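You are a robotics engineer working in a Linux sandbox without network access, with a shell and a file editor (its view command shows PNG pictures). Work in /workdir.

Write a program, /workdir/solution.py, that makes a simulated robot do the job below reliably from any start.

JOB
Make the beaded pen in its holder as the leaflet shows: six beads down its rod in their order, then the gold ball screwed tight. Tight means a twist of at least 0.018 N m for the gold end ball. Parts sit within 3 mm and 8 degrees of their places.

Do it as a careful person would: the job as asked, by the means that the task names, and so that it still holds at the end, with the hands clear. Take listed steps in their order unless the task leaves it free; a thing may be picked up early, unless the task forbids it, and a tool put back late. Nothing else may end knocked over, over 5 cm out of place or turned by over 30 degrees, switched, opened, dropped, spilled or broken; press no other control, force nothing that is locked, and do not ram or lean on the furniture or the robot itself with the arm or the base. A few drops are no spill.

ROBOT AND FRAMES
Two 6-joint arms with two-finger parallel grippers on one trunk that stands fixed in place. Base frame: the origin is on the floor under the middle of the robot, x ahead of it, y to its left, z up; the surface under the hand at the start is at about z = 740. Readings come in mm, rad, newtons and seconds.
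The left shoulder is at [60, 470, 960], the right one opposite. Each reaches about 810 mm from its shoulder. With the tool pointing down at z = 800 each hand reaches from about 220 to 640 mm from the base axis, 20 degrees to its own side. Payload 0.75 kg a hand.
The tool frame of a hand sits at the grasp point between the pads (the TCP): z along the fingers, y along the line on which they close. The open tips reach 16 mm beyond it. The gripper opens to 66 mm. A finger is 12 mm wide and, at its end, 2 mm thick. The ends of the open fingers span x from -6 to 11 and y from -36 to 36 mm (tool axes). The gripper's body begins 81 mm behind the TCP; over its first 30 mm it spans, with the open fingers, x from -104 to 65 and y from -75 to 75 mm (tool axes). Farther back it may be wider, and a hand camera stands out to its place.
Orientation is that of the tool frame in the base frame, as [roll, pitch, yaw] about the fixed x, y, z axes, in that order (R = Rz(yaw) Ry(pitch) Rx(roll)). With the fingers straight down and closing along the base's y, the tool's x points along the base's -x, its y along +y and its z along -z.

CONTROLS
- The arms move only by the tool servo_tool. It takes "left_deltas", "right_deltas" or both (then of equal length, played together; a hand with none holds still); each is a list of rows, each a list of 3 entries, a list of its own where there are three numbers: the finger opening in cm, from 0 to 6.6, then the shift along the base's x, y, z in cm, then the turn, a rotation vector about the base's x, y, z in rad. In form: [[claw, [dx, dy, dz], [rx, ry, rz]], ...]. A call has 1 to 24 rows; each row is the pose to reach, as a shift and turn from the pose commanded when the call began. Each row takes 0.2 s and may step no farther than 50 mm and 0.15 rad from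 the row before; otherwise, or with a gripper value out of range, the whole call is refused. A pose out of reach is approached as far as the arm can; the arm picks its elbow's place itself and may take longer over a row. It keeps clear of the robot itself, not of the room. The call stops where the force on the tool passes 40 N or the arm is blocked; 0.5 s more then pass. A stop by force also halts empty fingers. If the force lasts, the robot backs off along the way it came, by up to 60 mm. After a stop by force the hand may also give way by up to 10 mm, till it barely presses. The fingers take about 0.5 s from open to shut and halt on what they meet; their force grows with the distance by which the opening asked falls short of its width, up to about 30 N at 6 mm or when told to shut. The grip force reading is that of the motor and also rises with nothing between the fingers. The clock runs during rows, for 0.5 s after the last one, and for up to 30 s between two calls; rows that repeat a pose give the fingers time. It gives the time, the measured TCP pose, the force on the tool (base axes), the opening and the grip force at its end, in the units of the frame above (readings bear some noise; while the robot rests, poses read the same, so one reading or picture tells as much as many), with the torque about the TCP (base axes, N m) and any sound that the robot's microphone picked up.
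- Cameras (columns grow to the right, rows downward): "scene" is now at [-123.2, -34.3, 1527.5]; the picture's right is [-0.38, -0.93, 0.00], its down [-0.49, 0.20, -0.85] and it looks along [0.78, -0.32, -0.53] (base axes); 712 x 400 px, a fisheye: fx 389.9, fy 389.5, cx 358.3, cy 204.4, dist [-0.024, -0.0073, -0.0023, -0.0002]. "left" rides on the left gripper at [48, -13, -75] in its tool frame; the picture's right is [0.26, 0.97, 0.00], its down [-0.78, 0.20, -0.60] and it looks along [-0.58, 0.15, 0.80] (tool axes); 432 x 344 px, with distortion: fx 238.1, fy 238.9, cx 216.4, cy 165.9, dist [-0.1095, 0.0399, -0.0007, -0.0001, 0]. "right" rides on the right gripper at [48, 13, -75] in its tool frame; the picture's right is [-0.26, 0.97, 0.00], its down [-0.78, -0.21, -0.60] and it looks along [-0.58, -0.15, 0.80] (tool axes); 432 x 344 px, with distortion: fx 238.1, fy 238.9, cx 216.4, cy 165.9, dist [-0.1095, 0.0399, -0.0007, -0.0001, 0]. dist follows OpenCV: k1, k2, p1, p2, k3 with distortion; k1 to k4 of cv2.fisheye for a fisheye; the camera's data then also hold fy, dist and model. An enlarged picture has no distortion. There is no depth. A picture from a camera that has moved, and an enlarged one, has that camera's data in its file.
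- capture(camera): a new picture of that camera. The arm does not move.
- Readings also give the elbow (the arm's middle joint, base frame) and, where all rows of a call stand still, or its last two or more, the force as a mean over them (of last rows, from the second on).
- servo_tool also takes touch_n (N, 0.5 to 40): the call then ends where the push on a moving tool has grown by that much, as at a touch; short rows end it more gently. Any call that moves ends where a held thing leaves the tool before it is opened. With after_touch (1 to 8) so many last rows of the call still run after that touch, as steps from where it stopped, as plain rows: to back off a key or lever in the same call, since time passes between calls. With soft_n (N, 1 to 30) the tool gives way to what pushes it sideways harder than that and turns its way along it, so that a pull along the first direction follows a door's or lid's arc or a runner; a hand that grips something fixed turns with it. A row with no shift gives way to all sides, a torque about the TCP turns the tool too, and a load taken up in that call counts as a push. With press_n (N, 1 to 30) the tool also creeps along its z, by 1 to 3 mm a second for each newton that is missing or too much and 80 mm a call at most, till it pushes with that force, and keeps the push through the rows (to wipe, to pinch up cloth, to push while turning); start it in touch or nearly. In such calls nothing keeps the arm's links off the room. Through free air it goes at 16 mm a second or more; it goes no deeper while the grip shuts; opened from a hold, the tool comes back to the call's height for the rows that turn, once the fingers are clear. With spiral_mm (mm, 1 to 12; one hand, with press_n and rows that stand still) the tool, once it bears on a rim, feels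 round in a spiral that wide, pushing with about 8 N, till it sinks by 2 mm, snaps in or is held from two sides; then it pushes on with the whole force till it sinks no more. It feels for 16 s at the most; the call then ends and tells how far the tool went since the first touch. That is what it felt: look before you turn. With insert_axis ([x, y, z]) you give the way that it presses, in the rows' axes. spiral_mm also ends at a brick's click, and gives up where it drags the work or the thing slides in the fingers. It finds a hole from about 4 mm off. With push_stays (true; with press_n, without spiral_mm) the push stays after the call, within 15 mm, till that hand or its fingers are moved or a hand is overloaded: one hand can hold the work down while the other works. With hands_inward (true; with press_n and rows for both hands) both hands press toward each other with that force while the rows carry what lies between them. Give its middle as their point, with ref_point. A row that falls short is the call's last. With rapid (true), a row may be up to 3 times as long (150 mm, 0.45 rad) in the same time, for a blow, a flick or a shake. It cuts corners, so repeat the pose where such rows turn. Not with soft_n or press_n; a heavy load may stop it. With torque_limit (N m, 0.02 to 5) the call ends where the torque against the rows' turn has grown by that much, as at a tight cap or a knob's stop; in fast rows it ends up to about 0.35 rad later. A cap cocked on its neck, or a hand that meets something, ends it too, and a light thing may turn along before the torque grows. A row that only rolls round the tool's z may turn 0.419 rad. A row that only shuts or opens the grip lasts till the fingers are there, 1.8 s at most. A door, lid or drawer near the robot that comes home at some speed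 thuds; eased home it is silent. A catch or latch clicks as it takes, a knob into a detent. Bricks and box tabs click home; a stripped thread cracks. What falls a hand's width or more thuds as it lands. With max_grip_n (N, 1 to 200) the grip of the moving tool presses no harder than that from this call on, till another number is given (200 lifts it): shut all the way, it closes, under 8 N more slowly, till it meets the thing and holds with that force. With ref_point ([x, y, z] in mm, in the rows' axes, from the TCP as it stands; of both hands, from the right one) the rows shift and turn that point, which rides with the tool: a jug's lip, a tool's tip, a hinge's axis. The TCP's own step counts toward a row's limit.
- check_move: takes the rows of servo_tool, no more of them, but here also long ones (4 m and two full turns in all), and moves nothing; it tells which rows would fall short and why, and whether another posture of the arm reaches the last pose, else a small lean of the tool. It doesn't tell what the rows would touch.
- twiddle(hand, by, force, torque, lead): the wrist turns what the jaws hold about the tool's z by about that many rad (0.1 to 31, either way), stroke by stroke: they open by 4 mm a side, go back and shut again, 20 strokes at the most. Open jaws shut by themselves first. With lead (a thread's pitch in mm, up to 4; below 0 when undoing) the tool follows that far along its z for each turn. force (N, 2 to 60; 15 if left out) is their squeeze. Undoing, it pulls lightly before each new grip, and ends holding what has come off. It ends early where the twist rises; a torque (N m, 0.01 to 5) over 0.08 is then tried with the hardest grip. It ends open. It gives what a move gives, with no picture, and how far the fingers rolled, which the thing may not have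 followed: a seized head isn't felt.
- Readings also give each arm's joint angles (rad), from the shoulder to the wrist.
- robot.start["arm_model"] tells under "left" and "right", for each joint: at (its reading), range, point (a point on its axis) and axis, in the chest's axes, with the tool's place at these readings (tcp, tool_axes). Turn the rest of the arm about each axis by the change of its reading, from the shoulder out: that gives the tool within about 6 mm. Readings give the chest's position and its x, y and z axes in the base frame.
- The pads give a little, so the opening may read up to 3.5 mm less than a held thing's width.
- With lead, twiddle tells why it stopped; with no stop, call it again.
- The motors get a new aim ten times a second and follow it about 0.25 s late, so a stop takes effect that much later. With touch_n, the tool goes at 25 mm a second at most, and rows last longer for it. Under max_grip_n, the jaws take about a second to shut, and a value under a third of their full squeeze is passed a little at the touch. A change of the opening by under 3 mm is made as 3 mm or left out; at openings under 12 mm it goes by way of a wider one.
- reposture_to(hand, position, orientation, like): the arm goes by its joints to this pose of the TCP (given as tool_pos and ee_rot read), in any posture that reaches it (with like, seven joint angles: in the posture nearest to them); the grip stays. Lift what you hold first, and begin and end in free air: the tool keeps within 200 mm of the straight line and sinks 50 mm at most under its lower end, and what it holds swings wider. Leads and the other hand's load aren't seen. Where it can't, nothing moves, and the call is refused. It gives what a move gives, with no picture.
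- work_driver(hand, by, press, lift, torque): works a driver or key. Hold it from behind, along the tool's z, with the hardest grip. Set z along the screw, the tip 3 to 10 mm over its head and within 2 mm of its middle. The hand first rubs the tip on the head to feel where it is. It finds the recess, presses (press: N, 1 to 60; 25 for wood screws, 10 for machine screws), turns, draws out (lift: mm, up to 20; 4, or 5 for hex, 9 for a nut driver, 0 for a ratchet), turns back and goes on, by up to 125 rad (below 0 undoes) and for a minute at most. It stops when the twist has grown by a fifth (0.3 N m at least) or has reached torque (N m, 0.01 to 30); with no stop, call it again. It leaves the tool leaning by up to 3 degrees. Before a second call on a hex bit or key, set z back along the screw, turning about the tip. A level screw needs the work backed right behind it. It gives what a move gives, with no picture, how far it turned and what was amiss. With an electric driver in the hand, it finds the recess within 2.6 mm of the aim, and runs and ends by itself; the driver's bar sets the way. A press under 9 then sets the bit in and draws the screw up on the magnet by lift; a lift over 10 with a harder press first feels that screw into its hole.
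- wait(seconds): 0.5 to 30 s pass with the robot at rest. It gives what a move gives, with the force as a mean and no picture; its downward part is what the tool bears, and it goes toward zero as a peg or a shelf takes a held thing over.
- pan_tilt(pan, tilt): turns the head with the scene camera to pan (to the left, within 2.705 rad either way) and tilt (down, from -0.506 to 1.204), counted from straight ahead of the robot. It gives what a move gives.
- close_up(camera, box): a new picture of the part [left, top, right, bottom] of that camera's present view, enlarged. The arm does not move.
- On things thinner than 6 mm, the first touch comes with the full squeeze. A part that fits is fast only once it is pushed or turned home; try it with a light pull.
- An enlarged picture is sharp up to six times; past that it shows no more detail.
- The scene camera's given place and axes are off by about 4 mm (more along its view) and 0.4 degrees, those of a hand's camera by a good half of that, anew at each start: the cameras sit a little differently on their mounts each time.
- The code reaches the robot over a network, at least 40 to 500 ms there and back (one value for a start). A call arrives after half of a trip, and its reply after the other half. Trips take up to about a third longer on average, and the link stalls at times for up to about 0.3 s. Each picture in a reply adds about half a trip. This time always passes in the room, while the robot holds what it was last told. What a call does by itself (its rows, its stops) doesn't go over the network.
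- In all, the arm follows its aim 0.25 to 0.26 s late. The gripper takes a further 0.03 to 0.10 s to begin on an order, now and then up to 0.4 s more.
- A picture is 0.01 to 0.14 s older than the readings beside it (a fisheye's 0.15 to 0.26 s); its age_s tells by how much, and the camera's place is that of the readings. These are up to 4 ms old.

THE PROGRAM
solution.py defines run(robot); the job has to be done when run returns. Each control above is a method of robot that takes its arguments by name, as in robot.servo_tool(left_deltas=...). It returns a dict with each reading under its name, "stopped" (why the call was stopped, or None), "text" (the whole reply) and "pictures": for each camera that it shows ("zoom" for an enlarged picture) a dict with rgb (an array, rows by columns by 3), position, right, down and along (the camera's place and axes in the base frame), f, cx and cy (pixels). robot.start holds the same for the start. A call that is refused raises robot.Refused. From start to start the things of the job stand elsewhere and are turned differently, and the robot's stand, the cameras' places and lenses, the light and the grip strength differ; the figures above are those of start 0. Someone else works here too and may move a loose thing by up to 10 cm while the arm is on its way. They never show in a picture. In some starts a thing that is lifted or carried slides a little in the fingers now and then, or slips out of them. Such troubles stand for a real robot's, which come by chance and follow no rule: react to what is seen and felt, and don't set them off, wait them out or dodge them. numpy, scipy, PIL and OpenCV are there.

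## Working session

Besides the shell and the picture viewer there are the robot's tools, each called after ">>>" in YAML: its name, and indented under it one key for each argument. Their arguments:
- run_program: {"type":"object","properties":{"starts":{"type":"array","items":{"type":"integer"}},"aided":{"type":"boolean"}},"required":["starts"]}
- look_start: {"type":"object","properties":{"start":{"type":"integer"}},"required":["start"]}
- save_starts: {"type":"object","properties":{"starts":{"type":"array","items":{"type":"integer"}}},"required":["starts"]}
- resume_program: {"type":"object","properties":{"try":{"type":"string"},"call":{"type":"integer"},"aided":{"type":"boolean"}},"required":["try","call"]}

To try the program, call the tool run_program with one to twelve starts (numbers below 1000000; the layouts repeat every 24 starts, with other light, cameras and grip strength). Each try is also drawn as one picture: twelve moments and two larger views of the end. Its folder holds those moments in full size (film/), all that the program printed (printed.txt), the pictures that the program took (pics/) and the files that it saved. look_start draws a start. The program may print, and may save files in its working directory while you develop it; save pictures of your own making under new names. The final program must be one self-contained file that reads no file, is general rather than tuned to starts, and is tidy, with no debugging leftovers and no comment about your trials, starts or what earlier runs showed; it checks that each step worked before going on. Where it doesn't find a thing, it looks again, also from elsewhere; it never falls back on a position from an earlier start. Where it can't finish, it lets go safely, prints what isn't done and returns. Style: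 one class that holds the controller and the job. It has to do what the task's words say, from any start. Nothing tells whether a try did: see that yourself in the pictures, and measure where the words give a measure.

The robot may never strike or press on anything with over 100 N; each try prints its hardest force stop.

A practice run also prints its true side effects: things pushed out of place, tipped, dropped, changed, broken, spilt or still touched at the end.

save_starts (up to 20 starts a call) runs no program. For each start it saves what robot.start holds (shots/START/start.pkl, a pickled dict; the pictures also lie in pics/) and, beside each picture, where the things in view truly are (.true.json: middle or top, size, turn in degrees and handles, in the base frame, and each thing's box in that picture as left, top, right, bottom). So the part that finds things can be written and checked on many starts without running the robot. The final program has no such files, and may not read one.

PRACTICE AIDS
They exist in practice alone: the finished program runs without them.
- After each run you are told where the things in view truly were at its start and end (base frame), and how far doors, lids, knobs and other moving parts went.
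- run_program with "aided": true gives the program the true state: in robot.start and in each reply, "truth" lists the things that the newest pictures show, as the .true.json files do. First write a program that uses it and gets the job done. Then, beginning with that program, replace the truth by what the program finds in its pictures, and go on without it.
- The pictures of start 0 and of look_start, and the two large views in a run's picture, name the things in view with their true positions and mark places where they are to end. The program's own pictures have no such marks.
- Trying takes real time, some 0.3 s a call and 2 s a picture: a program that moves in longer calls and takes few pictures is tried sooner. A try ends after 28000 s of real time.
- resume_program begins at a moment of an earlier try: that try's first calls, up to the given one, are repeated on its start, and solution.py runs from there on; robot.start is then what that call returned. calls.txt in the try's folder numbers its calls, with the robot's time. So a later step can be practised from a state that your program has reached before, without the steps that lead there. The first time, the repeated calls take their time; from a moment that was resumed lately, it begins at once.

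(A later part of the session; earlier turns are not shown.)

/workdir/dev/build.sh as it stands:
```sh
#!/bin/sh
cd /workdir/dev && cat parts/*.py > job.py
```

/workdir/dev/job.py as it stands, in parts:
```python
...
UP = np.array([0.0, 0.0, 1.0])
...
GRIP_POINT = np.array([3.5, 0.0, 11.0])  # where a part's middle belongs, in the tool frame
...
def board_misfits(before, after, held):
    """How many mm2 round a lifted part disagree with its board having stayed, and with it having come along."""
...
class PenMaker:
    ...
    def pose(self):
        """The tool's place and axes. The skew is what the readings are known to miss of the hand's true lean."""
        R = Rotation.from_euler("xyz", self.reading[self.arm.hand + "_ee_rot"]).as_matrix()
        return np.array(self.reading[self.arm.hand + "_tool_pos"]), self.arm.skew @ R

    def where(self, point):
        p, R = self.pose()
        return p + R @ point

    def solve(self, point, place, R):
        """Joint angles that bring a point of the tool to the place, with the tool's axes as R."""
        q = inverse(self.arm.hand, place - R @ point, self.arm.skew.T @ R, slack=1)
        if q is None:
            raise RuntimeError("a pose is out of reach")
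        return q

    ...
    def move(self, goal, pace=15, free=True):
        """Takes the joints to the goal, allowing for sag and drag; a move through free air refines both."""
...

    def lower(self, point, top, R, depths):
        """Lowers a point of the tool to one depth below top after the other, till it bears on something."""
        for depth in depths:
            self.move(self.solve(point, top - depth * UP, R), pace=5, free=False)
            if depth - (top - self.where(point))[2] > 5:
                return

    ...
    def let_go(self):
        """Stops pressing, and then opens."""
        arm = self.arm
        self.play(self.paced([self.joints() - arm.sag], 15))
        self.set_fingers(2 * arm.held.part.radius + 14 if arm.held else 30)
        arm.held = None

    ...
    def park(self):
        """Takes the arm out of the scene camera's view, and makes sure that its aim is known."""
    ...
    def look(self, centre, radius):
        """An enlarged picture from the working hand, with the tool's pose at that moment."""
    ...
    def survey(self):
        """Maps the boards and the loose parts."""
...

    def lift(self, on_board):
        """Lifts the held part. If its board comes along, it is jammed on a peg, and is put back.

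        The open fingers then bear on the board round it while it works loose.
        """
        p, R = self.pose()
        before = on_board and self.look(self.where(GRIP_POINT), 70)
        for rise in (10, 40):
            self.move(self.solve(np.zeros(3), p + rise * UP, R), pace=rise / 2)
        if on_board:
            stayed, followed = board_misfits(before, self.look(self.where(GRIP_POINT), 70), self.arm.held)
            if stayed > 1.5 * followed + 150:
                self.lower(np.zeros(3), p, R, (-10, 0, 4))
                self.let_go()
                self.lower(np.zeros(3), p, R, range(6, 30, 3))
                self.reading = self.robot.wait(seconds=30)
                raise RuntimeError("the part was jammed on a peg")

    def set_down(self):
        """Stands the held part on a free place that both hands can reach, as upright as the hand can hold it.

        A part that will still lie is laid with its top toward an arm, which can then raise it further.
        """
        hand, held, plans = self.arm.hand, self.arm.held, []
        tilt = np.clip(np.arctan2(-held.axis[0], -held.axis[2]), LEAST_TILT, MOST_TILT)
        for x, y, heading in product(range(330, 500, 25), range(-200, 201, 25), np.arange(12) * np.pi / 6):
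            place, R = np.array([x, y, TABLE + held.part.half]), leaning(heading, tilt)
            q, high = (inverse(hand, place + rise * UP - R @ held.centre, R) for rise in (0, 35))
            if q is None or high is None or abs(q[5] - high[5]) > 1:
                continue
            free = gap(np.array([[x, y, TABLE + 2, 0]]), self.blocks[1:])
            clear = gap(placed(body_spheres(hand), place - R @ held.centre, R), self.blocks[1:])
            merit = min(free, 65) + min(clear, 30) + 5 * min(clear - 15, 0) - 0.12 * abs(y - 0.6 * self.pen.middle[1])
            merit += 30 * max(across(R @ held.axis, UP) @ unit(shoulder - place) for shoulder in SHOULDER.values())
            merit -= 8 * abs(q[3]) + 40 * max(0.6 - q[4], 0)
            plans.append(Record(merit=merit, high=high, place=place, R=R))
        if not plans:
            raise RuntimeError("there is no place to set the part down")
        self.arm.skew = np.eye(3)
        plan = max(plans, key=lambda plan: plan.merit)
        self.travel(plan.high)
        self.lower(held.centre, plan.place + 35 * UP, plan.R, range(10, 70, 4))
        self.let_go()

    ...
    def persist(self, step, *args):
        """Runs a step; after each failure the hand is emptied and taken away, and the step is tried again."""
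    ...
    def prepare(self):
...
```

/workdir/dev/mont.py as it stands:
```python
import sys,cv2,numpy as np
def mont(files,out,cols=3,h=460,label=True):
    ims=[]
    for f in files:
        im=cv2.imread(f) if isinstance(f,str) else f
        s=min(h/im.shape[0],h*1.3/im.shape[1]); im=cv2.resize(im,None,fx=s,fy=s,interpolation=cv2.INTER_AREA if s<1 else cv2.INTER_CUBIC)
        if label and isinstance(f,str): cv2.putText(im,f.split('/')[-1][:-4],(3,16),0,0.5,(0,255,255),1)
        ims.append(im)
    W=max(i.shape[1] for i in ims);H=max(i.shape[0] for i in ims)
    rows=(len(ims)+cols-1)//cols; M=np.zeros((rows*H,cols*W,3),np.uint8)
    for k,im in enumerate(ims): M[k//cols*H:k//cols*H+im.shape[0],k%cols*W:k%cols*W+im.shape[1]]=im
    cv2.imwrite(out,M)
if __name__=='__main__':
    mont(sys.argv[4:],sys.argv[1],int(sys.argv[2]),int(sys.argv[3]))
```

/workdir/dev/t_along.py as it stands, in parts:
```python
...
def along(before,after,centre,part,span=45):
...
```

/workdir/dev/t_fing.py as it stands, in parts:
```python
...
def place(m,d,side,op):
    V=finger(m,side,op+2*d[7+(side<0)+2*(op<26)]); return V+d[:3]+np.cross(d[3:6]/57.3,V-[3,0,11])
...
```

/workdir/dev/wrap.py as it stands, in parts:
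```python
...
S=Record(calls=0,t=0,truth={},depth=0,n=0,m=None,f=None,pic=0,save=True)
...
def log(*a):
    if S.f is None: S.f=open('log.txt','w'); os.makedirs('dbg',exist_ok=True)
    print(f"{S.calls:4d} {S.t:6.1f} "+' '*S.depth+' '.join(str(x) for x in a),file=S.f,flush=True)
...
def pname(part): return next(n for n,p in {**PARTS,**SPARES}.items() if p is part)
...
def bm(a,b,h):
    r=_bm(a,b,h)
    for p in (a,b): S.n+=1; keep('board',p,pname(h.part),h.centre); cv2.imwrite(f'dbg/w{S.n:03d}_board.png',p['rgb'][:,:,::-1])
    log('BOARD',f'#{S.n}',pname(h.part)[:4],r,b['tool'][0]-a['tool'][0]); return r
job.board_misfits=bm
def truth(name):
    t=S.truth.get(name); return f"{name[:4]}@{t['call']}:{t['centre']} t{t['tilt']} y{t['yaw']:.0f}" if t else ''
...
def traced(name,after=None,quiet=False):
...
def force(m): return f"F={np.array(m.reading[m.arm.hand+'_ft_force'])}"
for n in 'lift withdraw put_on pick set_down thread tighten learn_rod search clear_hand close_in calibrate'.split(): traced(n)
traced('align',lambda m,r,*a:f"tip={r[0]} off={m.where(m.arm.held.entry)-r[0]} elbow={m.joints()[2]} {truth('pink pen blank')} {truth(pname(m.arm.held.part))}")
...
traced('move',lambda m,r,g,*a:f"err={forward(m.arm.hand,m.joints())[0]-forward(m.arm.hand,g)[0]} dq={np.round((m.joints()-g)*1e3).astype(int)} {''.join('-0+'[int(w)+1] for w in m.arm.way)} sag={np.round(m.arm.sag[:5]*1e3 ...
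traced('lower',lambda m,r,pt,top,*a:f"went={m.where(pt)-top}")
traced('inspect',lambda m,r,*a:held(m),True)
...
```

View /tmp/m.png

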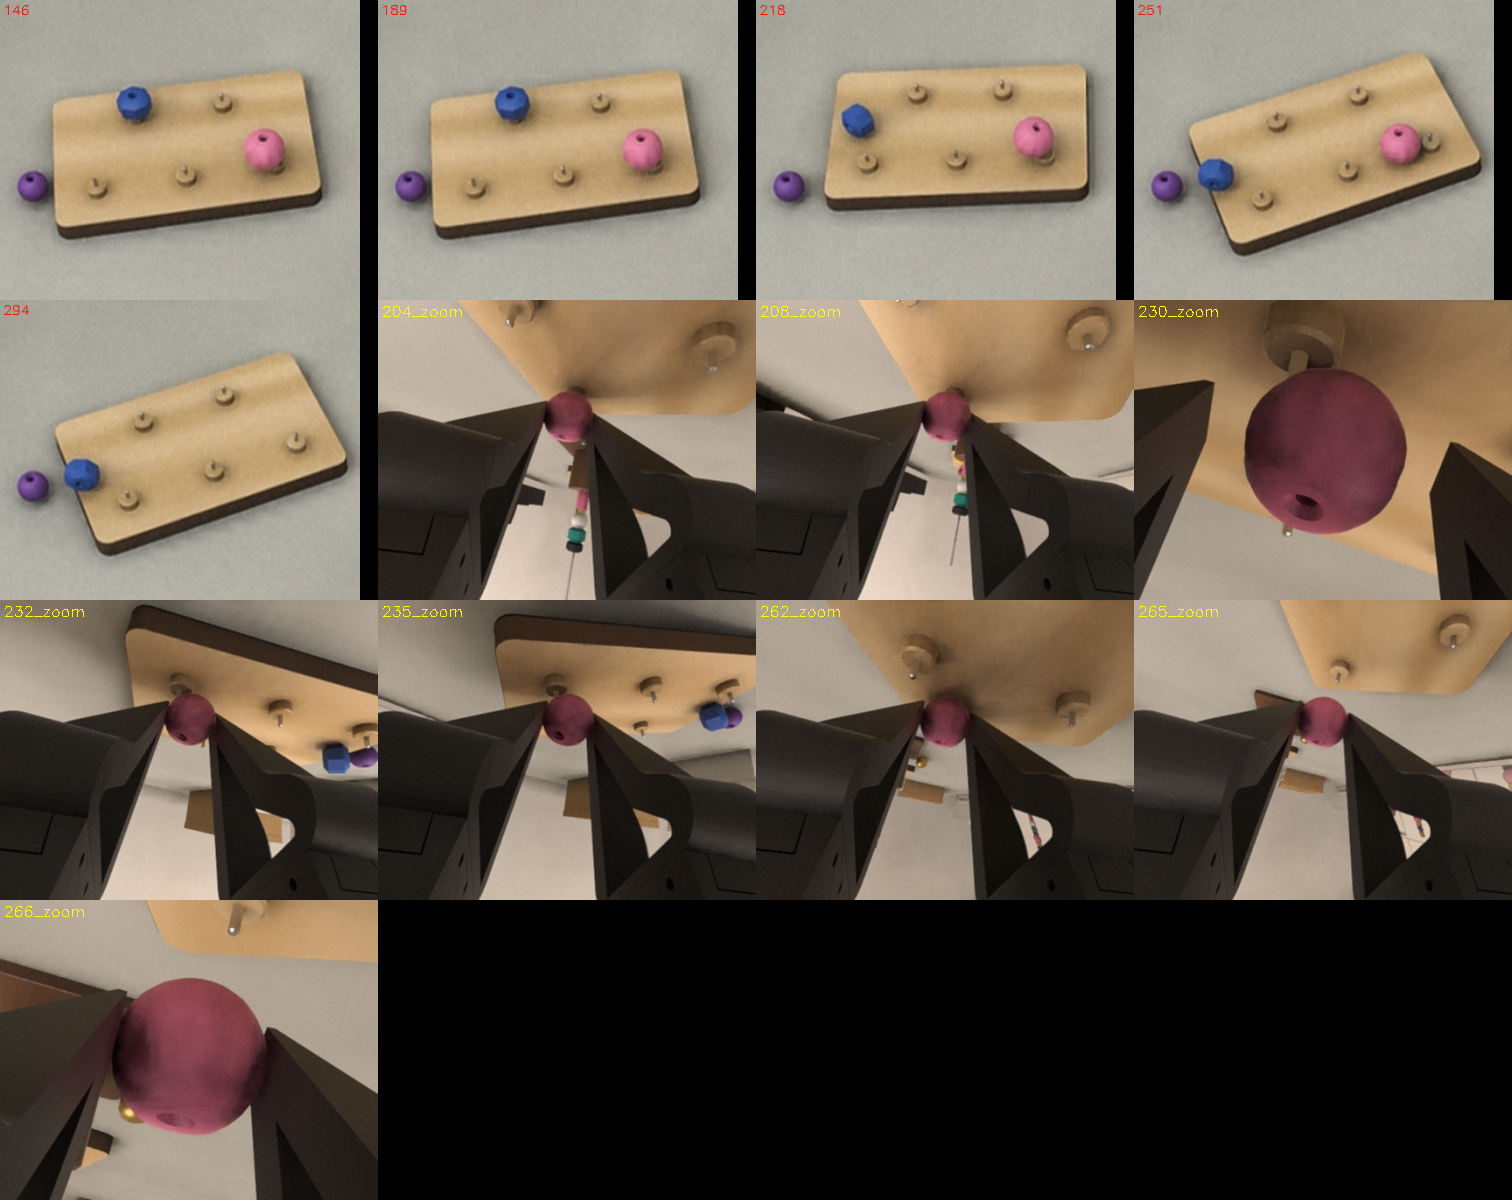

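```bash
cd /workdir
cat dev/exp22.py | head -80; grep -n "def board_misfits" -A32 dev/parts/2_vision.py; grep -v -E "servo_tool$|close_up$" runs/041_start215/calls.txt | head -20
```

```text
import sys; sys.path.insert(0,'/workdir/dev')
import wrap, job, pickle
from job import *
from wrap import log, truth, S
NAME='pink ribbed bead'
def which(robot):
    for s in (22,46,70,94,118,142,166,190):
        if np.allclose(pickle.load(open(f'/workdir/shots/{s}/start.pkl','rb'))['left_tool_pos'],robot.start['left_tool_pos'],atol=.6): return s
def ready(m):
    for m.arm in m.arms.values():
        m.park(); m.calibrate(); m.arm.parked=True
    m.find_pen(); m.survey()
def state(m,tag,r=90):
    pic=m.look(m.where(GRIP_POINT),r); S.n+=1; cv2.imwrite(f'dbg/w{S.n:03d}_{tag}.png',pic['rgb'][:,:,::-1]); wrap.keep('wide',pic,tag)
    h=m.arm.hand
    log('STATE',tag,truth(NAME),truth('bead board'),truth('blue faceted bead'),'tip',m.where([9,0,15.7]),'op',m.reading[h+'_opening'],'F',np.array(m.reading[h+'_ft_force']))
def lowest(R,op):
    return min((finger_corners(sd,op,0)@R[2]).min() for sd in (-1,1))
def lever(m,R0,R1,xb,press,grip,n=5):
    item=m.items[NAME]; part=item.part; m.use('left')
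    zb=(lowest(R0,22)+16-R0[2,0]*xb)/R0[2,2]; point=np.array([xb,0,zb]); log('point',point)
    seen=m.hover(part,item.place,UP,R0,38)
    seen=m.close_in(part,seen,point,R0); state(m,'near')
    R=m.pose()[1]; m.lower(point,m.where(point),R,(3,6,9)); state(m,'down')
    m.set_fingers(0,max_grip_n=grip); state(m,'grip')
    c=m.where(point); R=m.pose()[1]; height=lambda R:R[2]@point-lowest(R,20)
    for k in np.linspace(0,1,n+1)[1:]:
        Rt=Rotation.from_rotvec(k*rotvec(R1@R0.T)).as_matrix()@R; h=height(Rt)-height(R)
        m.move(m.solve(point,c+(h-press)*UP,Rt),pace=5,free=False); state(m,f'k{k:.1f}h{h:.0f}')
    for rise in (10,22):
        m.move(m.solve(point,c+(h+rise)*UP,Rt),pace=5,free=False); state(m,f'up{rise}')
def pitch(m,heading,t0,t1,xb,press): lever(m,leaning(heading,t0),leaning(heading,t1),xb,press,30)
def roll(m,heading,t1,press,sgn=1): lever(m,leaning(heading,0)@turn('z',sgn*np.pi/2),leaning(heading,t1)@turn('z',sgn*np.pi/2),3.5,press,30)
def hang(m):
    item=m.items[NAME]; part=item.part; plan=m.plan_grasp(item); m.use(plan.hand)
    seen=m.hover(part,item.place,UP,plan.R,plan.opening)
    seen=m.close_in(part,seen,GRIP_POINT,plan.R); state(m,'near')
    m.set_fingers(0,max_grip_n=20); state(m,'grip'); p,R=m.pose()
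    for rise in (10,20):
        m.move(m.solve(np.zeros(3),p+rise*UP,R),pace=5); state(m,f'up{rise}')
    m.reading=m.robot.wait(seconds=10); state(m,'waited')
    m.move(m.solve(np.zeros(3),p+8*UP,R),pace=5); state(m,'up8')
    for k in range(3):
        for a in (0.4,-0.4):
            m.move(m.solve(GRIP_POINT,p+R@GRIP_POINT+8*UP,turn('z',a)@R),pace=15)
        state(m,f'twist{k}')
    m.move(m.solve(np.zeros(3),p+20*UP,R),pace=5); state(m,'up20')
def two(m,press,grip,twist=0):
    item=m.items[NAME]; part=item.part; m.use('left')
    R=leaning(np.radians(240),0.7)@turn('z',1.5*np.pi); off=np.array([10,33,-18.]); tip=np.array([3.5,0,16])
    seen=m.hover(part,item.place,UP,R,40)
    spot=seen.centre+off; m.move(m.solve(tip,spot+25*UP,R)); m.set_fingers(0,max_grip_n=5); m.reach(tip,spot+12*UP,R); state(m,'above')
    m.lower(tip,spot+12*UP,R,range(8,30,3)); state(m,'touch')
    m.move(m.solve(tip,m.where(tip)-press*UP,m.pose()[1]),pace=5,free=False); state(m,'press')
    m.arm=m.arms['right']; R=leaning(np.radians(52.5),np.radians(47))
    seen=m.hover(part,item.place,UP,R,36)
    seen=m.close_in(part,seen,GRIP_POINT-[0,0,3],R); state(m,'near')
    m.set_fingers(0,max_grip_n=grip); state(m,'grip'); c=m.where(GRIP_POINT); R=m.pose()[1]
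    for k,rise in enumerate((8,16,24,32,40,50)):
        m.move(m.solve(GRIP_POINT,c+rise*UP,turn('z',twist*(-1)**k)@R),pace=4,free=False); state(m,f'up{rise}')
        log('STATE   left',np.array(m.reading['left_tool_pos']),np.array(m.reading['left_ft_force']))
        if m.where(GRIP_POINT)[2]-c[2]>22: break
def run(robot):
    s=which(robot)
    def go(m):
        ready(m)
        {22:lambda:two(m,15,200),46:lambda:two(m,25,200),70:lambda:two(m,20,200,.15),94:lambda:two(m,10,20)}[s]()
    wrap.go(robot,go)
347:def board_misfits(before, after, held):
348-    """How many mm2 round a lifted part disagree with its board having stayed, and with it having come along."""
349-    first, last = (p + R @ held.centre for p, R in (before["tool"], after["tool"]))
350-    x, y = np.meshgrid(*[np.arange(-45.0, 46)] * 2)
351-    board, hues = np.dstack([x, y, np.full_like(x, BOARD_TOP - PEDESTAL_TOP - held.part.half)]), []
352-    for pic, centre, anchor in ((before, first, first), (after, last, first), (after, last, last)):
353-        places = anchor + board
354-        u = project(pic, places)
355-        tone = sample(pic["tone"], u)
356-        beside = np.linalg.norm(np.cross(unit(places - pic["position"]), centre - pic["position"]), axis=2)
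357-        seen = visible(pic, u) & (beside > held.part.radius + 3) & (tone.mean(2) > 0.35)
358-        hues.append(np.where(seen, (tone[..., 0] - tone[..., 2]) / tone.sum(2), np.nan))
359-    change = np.abs(np.array(hues[1:]) - hues[0])
360-    return (change[:, np.isfinite(change.sum(0))] > 0.08).sum(1)
361-
362-
363-def finger_correction(pics, openings):
364-    """Shift and turn that lay the finger models on their silhouettes, and the share of points that then fit."""
365-    shift, R = np.zeros(3), np.eye(3)
366-    for reach in (6, 4, 2.5, 1.5, 1, 0.6, 0.6):
367-        J, off, weights = [], [], []
368-        for (pic, opening), side in product(zip(pics, openings), (-1, 1)):
369-            corners = (finger_corners(side, opening, 40) - GRIP_POINT) @ R.T + GRIP_POINT + shift
370-            points, normals = outline(pic, corners, 150)
371-            near = points[:, 2] - shift[2] > -10
372-            points, normals, scale = points[near], normals[near], pic["f"] / 100
373-            u, s = project(pic, points), np.arange(-reach * scale, reach * scale, 0.25)
374-            light = sample(pic["tone"].mean(2), u[:, None] + s[:, None] * normals[:, None])
375-            rise = gaussian_filter1d(light, 4, order=1)
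376-            J.append(leverage(pic, points, normals, GRIP_POINT + shift) / scale)
377-            off.append(s[rise.argmax(1)] / scale)
378-            weights.append((rise.max(1) > 0.007) * visible(pic, u))
379-        x, good = consensus(np.concatenate(J), np.concatenate(off)[:, None], np.concatenate(weights)[:, None],
1 1.7 s reposture_to
7 7.6 s reposture_to
13 13.4 s pan_tilt
14 13.7 s capture
661 884.2 s reposture_to
713 948.9 s reposture_to
750 998.3 s reposture_to
```

View /workdir/runs/041_start215/film.png

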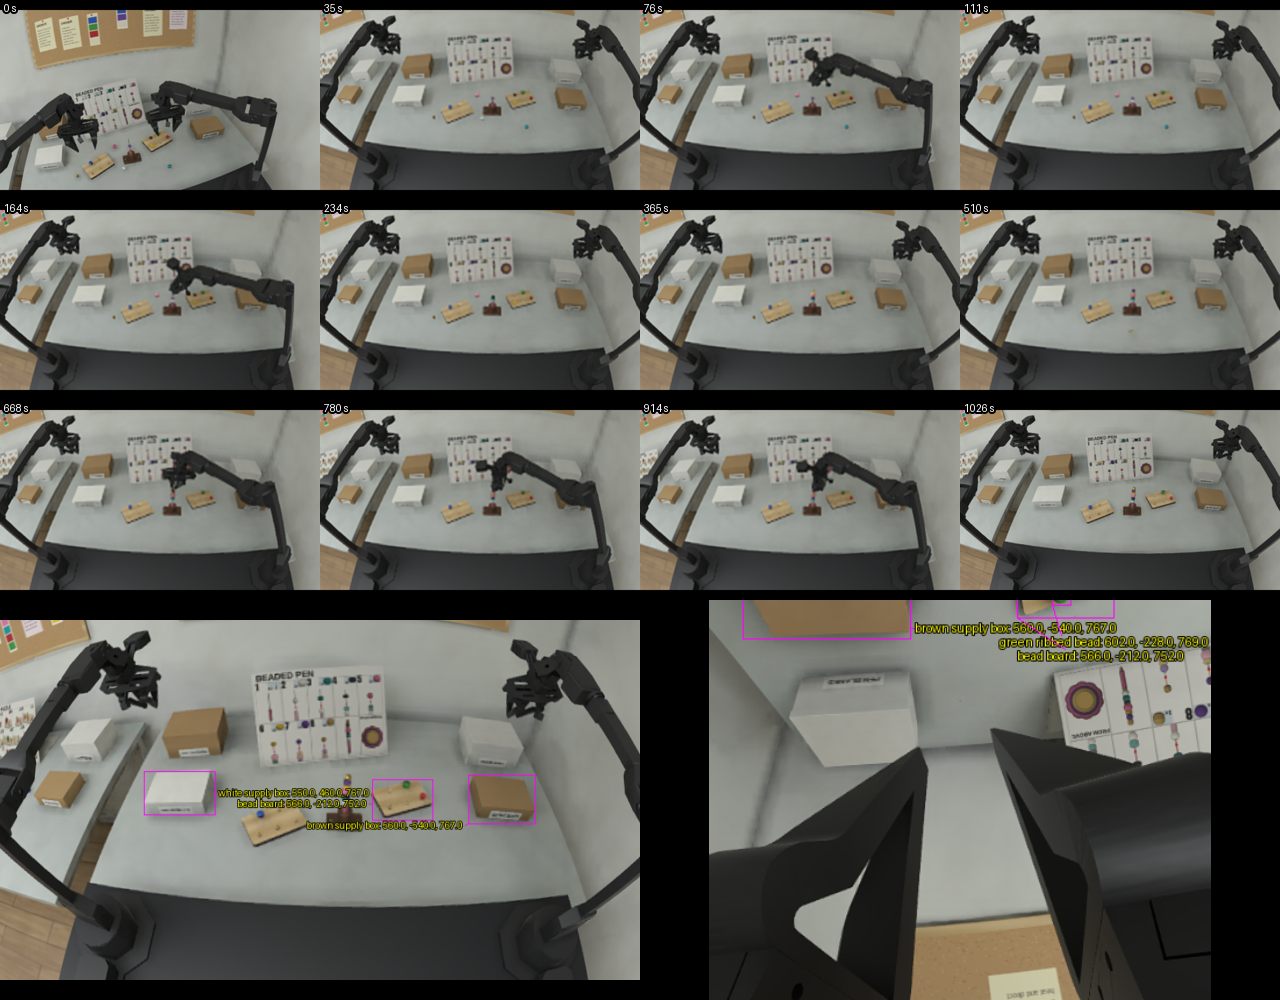

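```bash
cd /workdir && sed -n '652,664p;704,714p;742,751p' runs/041_start215/calls.txt | tr '\n' ';'; python - <<'E'
import glob,cv2,sys
sys.path.insert(0,'dev')
from mont import mont
fs=sorted(glob.glob('runs/041_start215/pics/*_zoom.png'))
big=[cv2.imread(f).shape[0]==712 for f in fs]
idx=[i for i in range(1,len(fs)) if big[i] and not big[i-1]]
print([fs[i][-12:-9] for i in idx], fs[-1])
sel=[]
for i in idx[-3:]: sel+=[fs[i-3],fs[i-2],fs[i-1],fs[i+2]]
mont(sel,'/tmp/m.png',4,280)
E
```

```text
652 871.1 s servo_tool;653 871.4 s close_up;654 873.3 s servo_tool;655 875.9 s servo_tool;656 876.6 s servo_tool;657 877.5 s servo_tool;658 878.9 s servo_tool;659 882.0 s servo_tool;660 883.2 s servo_tool;661 884.2 s reposture_to;662 884.4 s close_up;663 884.8 s close_up;664 889.2 s close_up;704 935.9 s servo_tool;705 937.1 s servo_tool;706 937.3 s close_up;707 939.3 s servo_tool;708 941.5 s servo_tool;709 942.4 s servo_tool;710 943.6 s servo_tool;711 946.8 s servo_tool;712 947.9 s servo_tool;713 948.9 s reposture_to;714 949.1 s close_up;742 985.9 s servo_tool;743 986.1 s close_up;744 988.1 s servo_tool;745 990.9 s servo_tool;746 991.8 s servo_tool;747 993.0 s servo_tool;748 996.2 s servo_tool;749 997.4 s servo_tool;750 998.3 s reposture_to;751 998.6 s close_up;['017', '044', '092', '144', '188', '230', '276', '339', '385', '416', '715', '768', '806'] runs/041_start215/pics/822_zoom.png
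```

View /tmp/m.png

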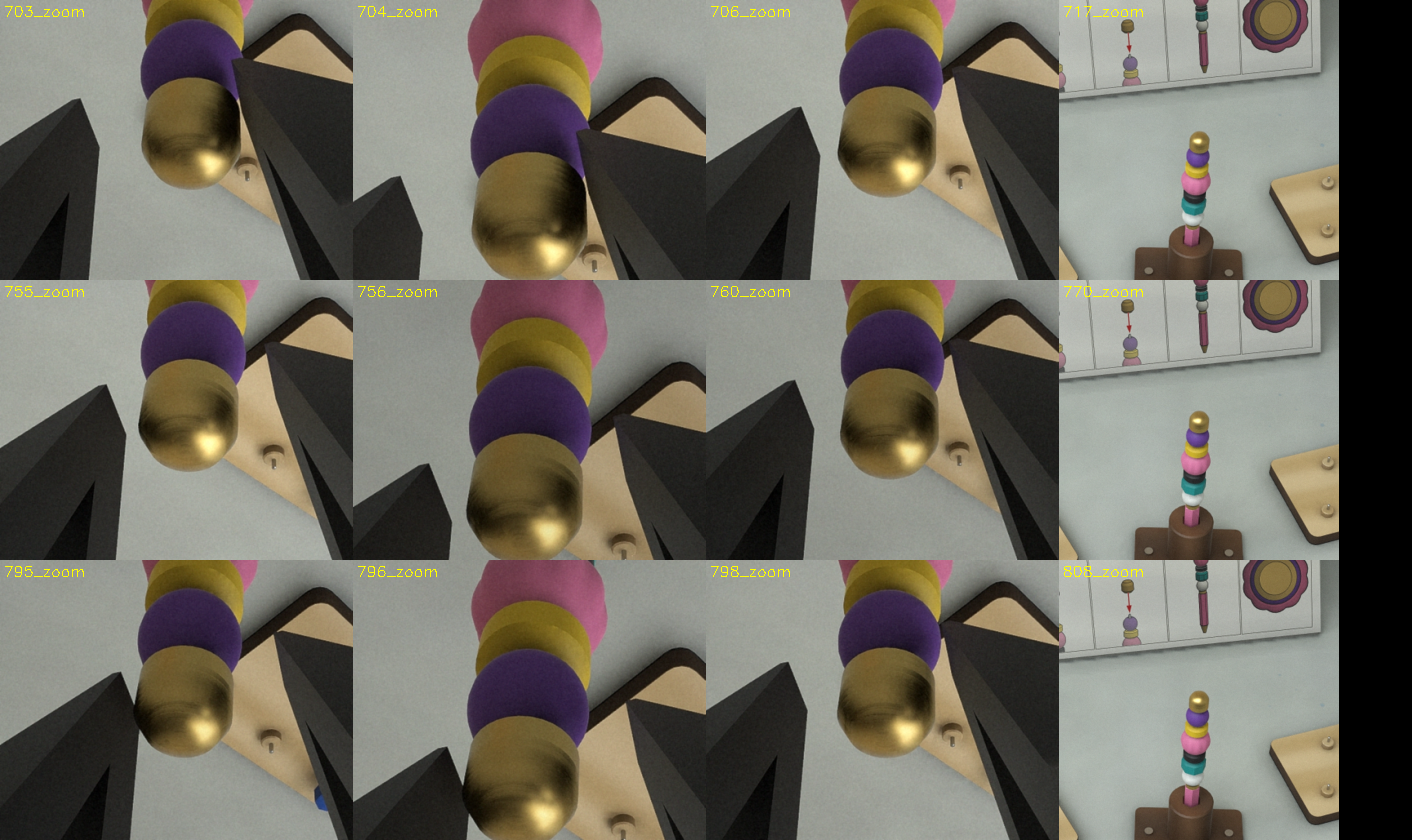

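```bash
cd /workdir && python - <<'E'
p='dev/parts/3_job.py'
s=open(p).read()
old=s[s.index("    def lift(self, on_board):"):s.index("    def set_down(self):")]
new='''    def lift(self, on_board):
        """Lifts the held part; off a board it goes little by little, to see whether the board comes along."""
        p, R = self.pose()
        before = on_board and self.look(self.where(GRIP_POINT), 70)
        for rise in (10, 17, 26, 40) if on_board else (10, 40):
            self.move(self.solve(np.zeros(3), p + rise * UP, R), pace=rise / 2, free=not on_board)
            if on_board:
                stayed, followed = board_misfits(before, self.look(self.where(GRIP_POINT), 70), self.arm.held)
                if stayed > 1.5 * followed + 150:
                    self.unjam(p, R)
                    raise RuntimeError("the part was jammed on a peg")

    def unjam(self, p, R):
        """Puts the part back with its board. The open fingers then bear on the board while the part works loose."""
        self.lower(np.zeros(3), p, R, (-4, 0, 3, 6), give=8)
        self.let_go()
        self.lower(np.zeros(3), p, R, range(6, 34, 4), give=8)
        self.reading = self.robot.wait(seconds=30)

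'''
s=s.replace(old,new)
s=s.replace('''    def lower(self, point, top, R, depths):
        """Lowers a point of the tool to one depth below top after the other, till it bears on something."""''','''    def lower(self, point, top, R, depths, give=5):
        """Lowers a point of the tool to one depth below top after the other, till the arm gives by so many mm."""''')
s=s.replace("if depth - (top - self.where(point))[2] > 5:","if depth - (top - self.where(point))[2] > give:")
open(p,'w').write(s)
p='dev/wrap.py'
s=open(p).read()
s=s.replace("'lift withdraw","'lift unjam withdraw")
s=s.replace("log('BOARD',f'#{S.n}',pname(h.part)[:4],r,b['tool'][0]-a['tool'][0]); return r","log('BOARD',f'#{S.n}',pname(h.part)[:4],r,b['tool'][0]-a['tool'][0],truth(pname(h.part)),truth('blue faceted bead')); return r")
s=s.replace("""traced('survey',lambda m,r:f"pen={m.pen.middle[:2]} boards={len(m.boards)} \"""","""traced('survey',lambda m,r:f"pen={m.pen.middle[:2]} boards={[(b.middle[:2].round().tolist(),round(np.degrees(b.yaw))) for b in m.boards]} \"""")
s=s.replace("""traced('lower',lambda m,r,pt,top,*a:f"went={m.where(pt)-top}")""","""traced('lower',lambda m,r,pt,top,*a:f"went={m.where(pt)-top} {force(m)} tip={m.where([9,0,15.7])}")""")
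open(p,'w').write(s)
E
sh dev/build.sh; awk 'length>120' dev/job.py
cat > dev/stub22.py <<'E'
import sys; sys.path.insert(0,'/workdir/dev')
import wrap, numpy as np
def run(robot):
    def go(m):
        m.prepare()
        pink=m.items.get('pink ribbed bead')
        names=['pink ribbed bead'] if pink and np.linalg.norm(pink.place[:2]-[495,113])<20 else ['black flat bead','yellow flat bead']
        for name in names:
            m.persist(m.fit,name); m.done.append(name)
        m.park(); m.survey()
    wrap.go(robot,go)
E
cp dev/stub22.py solution.py
```

```text
(no output)
```

>>> run_program:
  starts: [22,46,70,94,118,142,166,214,204,213]
  aided: true

```text
start 22: the program ran to its end; ended at 190 s after 113 calls; force stops 0; side effects: none; picture: runs/042_start22/film.png
truly, at the start (base frame, mm): teal faceted bead middle [400.0, 269.0, 747.0], turned 72.0 degrees; black flat bead middle [478.0, -219.0, 763.0], turned -104.0 degrees; pink ribbed bead middle [495.0, 113.0, 770.0], turned 137.0 degrees; yellow flat bead middle [430.0, -179.0, 763.0], turned -104.0 degrees; purple round bead middle [480.0, 255.0, 748.0], turned -12.0 degrees; gold end ball middle [513.0, -80.0, 748.0], turned -61.0 degrees; red round bead middle [404.0, -284.0, 766.0], turned -104.0 degrees; green ribbed bead middle [465.0, -271.0, 769.0], turned -104.0 degrees; bead board middle [444.0, -238.0, 752.0], turned -104.0 degrees; pink pen blank middle [475.0, -40.0, 829.0], turned -90.0 degrees; brown supply box middle [560.0, -540.0, 767.0], turned -94.0 degrees; bead board middle [512.0, 166.0, 752.0], turned -79.0 degrees; blue faceted bead middle [534.0, 198.0, 765.0], turned -79.0 degrees
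truly, at the end (base frame, mm): white round bead middle [584.0, -184.0, 749.0], turned 129.0 degrees; teal faceted bead middle [400.0, 269.0, 747.0], turned 72.0 degrees; black flat bead middle [478.0, -219.0, 763.0], turned -104.0 degrees; pink ribbed bead middle [475.0, -40.0, 828.0], turned 154.0 degrees; yellow flat bead middle [430.0, -179.0, 763.0], turned -104.0 degrees; purple round bead middle [480.0, 255.0, 748.0], turned -12.0 degrees; gold end ball middle [513.0, -80.0, 748.0], turned -61.0 degrees; white supply box middle [550.0, 460.0, 767.0], turned -87.0 degrees; green ribbed bead middle [465.0, -271.0, 769.0], turned -104.0 degrees; red round bead middle [404.0, -284.0, 766.0], turned -104.0 degrees; brown supply box middle [560.0, -540.0, 767.0], turned -94.0 degrees; bead board middle [444.0, -238.0, 752.0], turned -104.0 degrees; blue faceted bead middle [534.0, 196.0, 765.0], turned -77.0 degrees
Setback: the part was jammed on a peg
calls 113 t 182 cpu 28

start 46: the program ran to its end; ended at 194 s after 106 calls; force stops 0; side effects: none; picture: runs/042_start46/film.png
truly, at the start (base frame, mm): white round bead middle [584.0, -184.0, 749.0], turned 129.0 degrees; teal faceted bead middle [400.0, 269.0, 747.0], turned 72.0 degrees; black flat bead middle [478.0, -219.0, 763.0], turned -104.0 degrees; pink ribbed bead middle [495.0, 113.0, 770.0], turned 137.0 degrees; yellow flat bead middle [430.0, -179.0, 763.0], turned -104.0 degrees; pink pen blank middle [475.0, -40.0, 829.0], turned -90.0 degrees; bead board middle [512.0, 166.0, 752.0], turned -79.0 degrees; red round bead middle [404.0, -284.0, 766.0], turned -104.0 degrees; blue faceted bead middle [534.0, 198.0, 765.0], turned -79.0 degrees; green ribbed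 bead middle [465.0, -271.0, 769.0], turned -104.0 degrees; bead board middle [444.0, -238.0, 752.0], turned -104.0 degrees
truly, at the end (base frame, mm): white round bead middle [584.0, -184.0, 749.0], turned 129.0 degrees; teal faceted bead middle [400.0, 269.0, 747.0], turned 72.0 degrees; black flat bead middle [478.0, -219.0, 763.0], turned -104.0 degrees; pink ribbed bead middle [475.0, -40.0, 828.0], turned 149.0 degrees; yellow flat bead middle [430.0, -179.0, 763.0], turned -104.0 degrees; gold end ball middle [513.0, -80.0, 748.0], turned -61.0 degrees; white supply box middle [550.0, 460.0, 767.0], turned -87.0 degrees; green ribbed bead middle [465.0, -271.0, 769.0], turned -104.0 degrees; red round bead middle [404.0, -284.0, 766.0], turned -104.0 degrees; brown supply box middle [560.0, -540.0, 767.0], turned -94.0 degrees; blue faceted bead middle [533.0, 197.0, 765.0], turned -73.0 degrees; bead board middle [444.0, -238.0, 752.0], turned -104.0 degrees
Setback: the part was jammed on a peg
calls 106 t 186 cpu 28

start 70: the program ran to its end; ended at 275 s after 180 calls; force stops 0; side effects: none; picture: runs/042_start70/film.png
truly, at the start (base frame, mm): white round bead middle [584.0, -184.0, 749.0], turned 129.0 degrees; teal faceted bead middle [400.0, 269.0, 747.0], turned 72.0 degrees; black flat bead middle [478.0, -219.0, 763.0], turned -104.0 degrees; pink ribbed bead middle [495.0, 113.0, 770.0], turned 137.0 degrees; yellow flat bead middle [430.0, -179.0, 763.0], turned -104.0 degrees; pink pen blank middle [475.0, -40.0, 829.0], turned -90.0 degrees; bead board middle [512.0, 166.0, 752.0], turned -79.0 degrees; blue faceted bead middle [534.0, 198.0, 765.0], turned -79.0 degrees; red round bead middle [404.0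, -284.0, 766.0], turned -104.0 degrees; green ribbed bead middle [465.0, -271.0, 769.0], turned -104.0 degrees; bead board middle [444.0, -238.0, 752.0], turned -104.0 degrees
truly, at the end (base frame, mm): white round bead middle [584.0, -184.0, 749.0], turned 129.0 degrees; teal faceted bead middle [400.0, 269.0, 747.0], turned 72.0 degrees; black flat bead middle [478.0, -219.0, 763.0], turned -104.0 degrees; pink ribbed bead middle [475.0, -40.0, 828.0], turned -156.0 degrees; yellow flat bead middle [430.0, -179.0, 763.0], turned -104.0 degrees; gold end ball middle [513.0, -80.0, 748.0], turned -61.0 degrees; white supply box middle [550.0, 460.0, 767.0], turned -87.0 degrees; green ribbed bead middle [465.0, -271.0, 769.0], turned -104.0 degrees; brown supply box middle [560.0, -540.0, 767.0], turned -94.0 degrees; red round bead middle [404.0, -284.0, 766.0], turned -104.0 degrees; bead board middle [444.0, -238.0, 752.0], turned -104.0 degrees; blue faceted bead middle [549.0, 191.0, 765.0], turned -81.0 degrees
Setback: the part was jammed on a peg
calls 180 t 269 cpu 50

start 94: the program ran to its end; ended at 161 s after 110 calls; force stops 0; side effects: none; picture: runs/042_start94/film.png
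truly, at the start (base frame, mm): teal faceted bead middle [400.0, 269.0, 747.0], turned 73.0 degrees; pink ribbed bead middle [495.0, 113.0, 770.0], turned 137.0 degrees; yellow flat bead middle [431.0, -179.0, 763.0], turned -104.0 degrees; pink pen blank middle [475.0, -40.0, 829.0], turned -90.0 degrees; bead board middle [512.0, 166.0, 752.0], turned -79.0 degrees; blue faceted bead middle [534.0, 198.0, 765.0], turned -79.0 degrees; red round bead middle [404.0, -284.0, 766.0], turned -104.0 degrees; green ribbed bead middle [465.0, -271.0, 769.0], turned -104.0 degrees; bead board middle [444.0, -238.0, 752.0], turned -104.0 degrees; brown supply box middle [560.0, -540.0, 767.0], turned -94.0 degrees
truly, at the end (base frame, mm): white round bead middle [584.0, -184.0, 749.0], turned 129.0 degrees; teal faceted bead middle [400.0, 269.0, 747.0], turned 73.0 degrees; black flat bead middle [478.0, -219.0, 763.0], turned -104.0 degrees; pink ribbed bead middle [475.0, -40.0, 828.0], turned 129.0 degrees; yellow flat bead middle [431.0, -179.0, 763.0], turned -104.0 degrees; gold end ball middle [513.0, -80.0, 748.0], turned -61.0 degrees; white supply box middle [550.0, 460.0, 767.0], turned -87.0 degrees; green ribbed bead middle [465.0, -271.0, 769.0], turned -104.0 degrees; red round bead middle [404.0, -284.0, 766.0], turned -104.0 degrees; brown supply box middle [560.0, -540.0, 767.0], turned -94.0 degrees; blue faceted bead middle [535.0, 196.0, 765.0], turned -76.0 degrees; bead board middle [444.0, -238.0, 752.0], turned -104.0 degrees
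Setback: the part was jammed on a peg
calls 110 t 156 cpu 28

start 118: the program ran to its end; ended at 211 s after 115 calls; force stops 0; side effects: none; picture: runs/042_start118/film.png
truly, at the start (base frame, mm): white round bead middle [584.0, -184.0, 749.0], turned 129.0 degrees; teal faceted bead middle [400.0, 269.0, 747.0], turned 72.0 degrees; black flat bead middle [478.0, -219.0, 763.0], turned -104.0 degrees; pink ribbed bead middle [495.0, 113.0, 770.0], turned 137.0 degrees; yellow flat bead middle [430.0, -179.0, 763.0], turned -104.0 degrees; gold end ball middle [513.0, -80.0, 748.0], turned -61.0 degrees; pink pen blank middle [475.0, -40.0, 829.0], turned -90.0 degrees; red round bead middle [404.0, -284.0, 766.0], turned -104.0 degrees; green ribbed bead middle [465.0, -271.0, 769.0], turned -104.0 degrees; bead board middle [444.0, -238.0, 752.0], turned -104.0 degrees; bead board middle [512.0, 166.0, 752.0], turned -79.0 degrees; blue faceted bead middle [534.0, 198.0, 765.0], turned -79.0 degrees
truly, at the end (base frame, mm): white round bead middle [584.0, -184.0, 749.0], turned 129.0 degrees; teal faceted bead middle [400.0, 269.0, 747.0], turned 72.0 degrees; black flat bead middle [478.0, -219.0, 763.0], turned -104.0 degrees; pink ribbed bead middle [475.0, -40.0, 828.0], turned -29.0 degrees; yellow flat bead middle [430.0, -179.0, 763.0], turned -104.0 degrees; gold end ball middle [513.0, -80.0, 748.0], turned -61.0 degrees; white supply box middle [550.0, 460.0, 767.0], turned -87.0 degrees; green ribbed bead middle [465.0, -271.0, 769.0], turned -104.0 degrees; red round bead middle [404.0, -284.0, 766.0], turned -104.0 degrees; brown supply box middle [560.0, -540.0, 767.0], turned -94.0 degrees; bead board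 middle [444.0, -238.0, 752.0], turned -104.0 degrees; blue faceted bead middle [547.0, 191.0, 765.0], turned -82.0 degrees
Setback: the part was jammed on a peg
calls 115 t 204 cpu 35

start 142: the program ran to its end; ended at 419 s after 232 calls; force stops 0; side effects: none; picture: runs/042_start142/film.png
truly, at the start (base frame, mm): white round bead middle [584.0, -184.0, 749.0], turned 129.0 degrees; teal faceted bead middle [400.0, 269.0, 747.0], turned 72.0 degrees; black flat bead middle [478.0, -219.0, 763.0], turned -104.0 degrees; pink ribbed bead middle [495.0, 113.0, 770.0], turned 137.0 degrees; yellow flat bead middle [430.0, -179.0, 763.0], turned -104.0 degrees; pink pen blank middle [475.0, -40.0, 829.0], turned -90.0 degrees; bead board middle [512.0, 166.0, 752.0], turned -79.0 degrees; blue faceted bead middle [534.0, 198.0, 765.0], turned -79.0 degrees; red round bead middle [404.0, -284.0, 766.0], turned -104.0 degrees; green ribbed bead middle [465.0, -271.0, 769.0], turned -104.0 degrees; bead board middle [444.0, -238.0, 752.0], turned -104.0 degrees
truly, at the end (base frame, mm): white round bead middle [584.0, -184.0, 749.0], turned 129.0 degrees; teal faceted bead middle [400.0, 269.0, 747.0], turned 72.0 degrees; black flat bead middle [478.0, -219.0, 763.0], turned -104.0 degrees; pink ribbed bead middle [476.0, -39.0, 828.0], turned 114.0 degrees; yellow flat bead middle [430.0, -179.0, 763.0], turned -104.0 degrees; gold end ball middle [513.0, -80.0, 748.0], turned -61.0 degrees; white supply box middle [550.0, 460.0, 767.0], turned -87.0 degrees; green ribbed bead middle [465.0, -271.0, 769.0], turned -104.0 degrees; red round bead middle [404.0, -284.0, 766.0], turned -104.0 degrees; brown supply box middle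 [560.0, -540.0, 767.0], turned -94.0 degrees; bead board middle [444.0, -238.0, 752.0], turned -104.0 degrees; blue faceted bead middle [545.0, 193.0, 765.0], turned -79.0 degrees
Setback: the part was jammed on a peg
Setback: the part is no longer where it was seen
Setback: the part is no longer where it was seen
Setback: the part is no longer where it was seen
Setback: the part is no longer where it was seen
Setback: the part is no longer where it was seen
Setback: the part is no longer where it was seen
calls 232 t 413 cpu 90

start 166: the program ran to its end; ended at 184 s after 113 calls; force stops 0; side effects: none; picture: runs/042_start166/film.png
truly, at the start (base frame, mm): white round bead middle [584.0, -184.0, 749.0], turned 129.0 degrees; teal faceted bead middle [400.0, 269.0, 747.0], turned 72.0 degrees; black flat bead middle [478.0, -219.0, 763.0], turned -104.0 degrees; pink ribbed bead middle [495.0, 113.0, 770.0], turned 137.0 degrees; yellow flat bead middle [430.0, -179.0, 763.0], turned -104.0 degrees; pink pen blank middle [475.0, -40.0, 829.0], turned -90.0 degrees; red round bead middle [404.0, -284.0, 766.0], turned -104.0 degrees; green ribbed bead middle [465.0, -271.0, 769.0], turned -104.0 degrees; bead board middle [512.0, 166.0, 752.0], turned -79.0 degrees; blue faceted bead middle [534.0, 198.0, 765.0], turned -79.0 degrees; bead board middle [444.0, -238.0, 752.0], turned -104.0 degrees
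truly, at the end (base frame, mm): white round bead middle [584.0, -184.0, 749.0], turned 129.0 degrees; teal faceted bead middle [400.0, 269.0, 747.0], turned 72.0 degrees; black flat bead middle [478.0, -219.0, 763.0], turned -104.0 degrees; pink ribbed bead middle [474.0, -40.0, 828.0], turned -163.0 degrees; yellow flat bead middle [430.0, -179.0, 763.0], turned -104.0 degrees; gold end ball middle [513.0, -80.0, 748.0], turned -61.0 degrees; white supply box middle [550.0, 460.0, 767.0], turned -87.0 degrees; green ribbed bead middle [465.0, -271.0, 769.0], turned -104.0 degrees; red round bead middle [404.0, -284.0, 766.0], turned -104.0 degrees; brown supply box middle [560.0, -540.0, 767.0], turned -94.0 degrees; bead board middle [444.0, -238.0, 752.0], turned -104.0 degrees; blue faceted bead middle [538.0, 196.0, 765.0], turned -76.0 degrees
Setback: the part was jammed on a peg
calls 113 t 177 cpu 27

start 214: the program ran to its end; ended at 302 s after 164 calls; force stops 0; side effects: none; picture: runs/042_start214/film.png
truly, at the start (base frame, mm): teal faceted bead middle [400.0, 269.0, 747.0], turned 73.0 degrees; black flat bead middle [478.0, -219.0, 763.0], turned -104.0 degrees; pink ribbed bead middle [495.0, 113.0, 770.0], turned 137.0 degrees; yellow flat bead middle [431.0, -179.0, 763.0], turned -104.0 degrees; gold end ball middle [513.0, -80.0, 748.0], turned -61.0 degrees; pink pen blank middle [475.0, -40.0, 829.0], turned -90.0 degrees; bead board middle [512.0, 166.0, 752.0], turned -79.0 degrees; blue faceted bead middle [534.0, 198.0, 765.0], turned -79.0 degrees; red round bead middle [404.0, -284.0, 766.0], turned -104.0 degrees; green ribbed bead middle [465.0, -271.0, 769.0], turned -104.0 degrees; bead board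 middle [444.0, -238.0, 752.0], turned -104.0 degrees
truly, at the end (base frame, mm): white round bead middle [584.0, -184.0, 749.0], turned 129.0 degrees; teal faceted bead middle [400.0, 269.0, 747.0], turned 73.0 degrees; black flat bead middle [478.0, -219.0, 763.0], turned -104.0 degrees; pink ribbed bead middle [475.0, -40.0, 828.0], turned 71.0 degrees; yellow flat bead middle [431.0, -179.0, 763.0], turned -104.0 degrees; gold end ball middle [513.0, -80.0, 748.0], turned -61.0 degrees; white supply box middle [550.0, 460.0, 767.0], turned -87.0 degrees; green ribbed bead middle [465.0, -271.0, 769.0], turned -104.0 degrees; red round bead middle [404.0, -284.0, 766.0], turned -104.0 degrees; brown supply box middle [560.0, -540.0, 767.0], turned -94.0 degrees; bead board middle [444.0, -238.0, 752.0], turned -104.0 degrees; blue faceted bead middle [545.0, 193.0, 765.0], turned -80.0 degrees
Setback: the part was jammed on a peg
calls 164 t 294 cpu 40

start 204: the program ran to its end; ended at 224 s after 144 calls; force stops 0; side effects: none; picture: runs/042_start204/film.png
truly, at the start (base frame, mm): teal faceted bead middle [407.0, 269.0, 747.0], turned -144.0 degrees; black flat bead middle [475.0, -222.0, 763.0], turned -112.0 degrees; pink ribbed bead middle [490.0, 28.0, 751.0], turned 138.0 degrees; yellow flat bead middle [434.0, -176.0, 763.0], turned -112.0 degrees; purple round bead middle [297.0, 32.0, 760.0], turned -121.0 degrees; gold end ball middle [407.0, -82.0, 748.0], turned 76.0 degrees; blue faceted bead middle [395.0, 107.0, 765.0], turned -105.0 degrees; bead board middle [361.0, 88.0, 752.0], turned -105.0 degrees; pink pen blank middle [475.0, -40.0, 829.0], turned -90.0 degrees; red round bead middle [393.0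, -276.0, 766.0], turned -112.0 degrees; green ribbed bead middle [455.0, -272.0, 769.0], turned -112.0 degrees; bead board middle [439.0, -237.0, 752.0], turned -112.0 degrees; brown supply box middle [560.0, -540.0, 767.0], turned -94.0 degrees
truly, at the end (base frame, mm): white round bead middle [587.0, -88.0, 748.0], turned -125.0 degrees; teal faceted bead middle [407.0, 269.0, 747.0], turned -144.0 degrees; black flat bead middle [474.0, -40.0, 822.0], turned 116.0 degrees; pink ribbed bead middle [490.0, 28.0, 751.0], turned 138.0 degrees; yellow flat bead middle [475.0, -40.0, 832.0], turned 114.0 degrees; purple round bead middle [297.0, 32.0, 760.0], turned -121.0 degrees; gold end ball middle [407.0, -82.0, 748.0], turned 76.0 degrees; white supply box middle [550.0, 460.0, 767.0], turned -87.0 degrees; green ribbed bead middle [454.0, -272.0, 769.0], turned -112.0 degrees; brown supply box middle [560.0, -540.0, 767.0], turned -94.0 degrees; red round bead middle [391.0, -276.0, 766.0], turned -112.0 degrees; bead board middle [438.0, -236.0, 752.0], turned -112.0 degrees
calls 144 t 216 cpu 36

start 213: the program ran to its end; ended at 158 s after 130 calls; force stops 0; side effects: none; picture: runs/042_start213/film.png
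truly, at the start (base frame, mm): white round bead middle [560.0, -84.0, 760.0], turned -128.0 degrees; teal faceted bead middle [486.0, 116.0, 750.0], turned 78.0 degrees; black flat bead middle [538.0, -134.0, 763.0], turned -99.0 degrees; pink ribbed bead middle [607.0, 201.0, 751.0], turned -109.0 degrees; yellow flat bead middle [487.0, -98.0, 763.0], turned -99.0 degrees; purple round bead middle [369.0, 209.0, 748.0], turned 168.0 degrees; gold end ball middle [362.0, 7.0, 748.0], turned 145.0 degrees; pink pen blank middle [475.0, 60.0, 829.0], turned -90.0 degrees; bead board middle [463.0, 251.0, 752.0], turned -82.0 degrees; red round bead middle [470.0, -205.0, 766.0], turned -99.0 degrees; green ribbed bead middle [530.0, -187.0, 769.0], turned -99.0 degrees; bead board middle [506.0, -156.0, 752.0], turned -99.0 degrees
truly, at the end (base frame, mm): white round bead middle [578.0, -89.0, 748.0], turned -18.0 degrees; teal faceted bead middle [486.0, 116.0, 750.0], turned 78.0 degrees; black flat bead middle [475.0, 60.0, 822.0], turned -5.0 degrees; pink ribbed bead middle [607.0, 201.0, 751.0], turned -109.0 degrees; yellow flat bead middle [475.0, 60.0, 832.0], turned -77.0 degrees; purple round bead middle [369.0, 209.0, 748.0], turned 168.0 degrees; gold end ball middle [362.0, 7.0, 748.0], turned 145.0 degrees; brown supply box middle [560.0, -440.0, 767.0], turned -94.0 degrees; white supply box middle [550.0, 560.0, 767.0], turned -87.0 degrees; red round bead middle [468.0, -206.0, 766.0], turned -100.0 degrees; bead board middle [463.0, 251.0, 752.0], turned -82.0 degrees; green ribbed bead middle [527.0, -189.0, 769.0], turned -100.0 degrees
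calls 130 t 152 cpu 34
```

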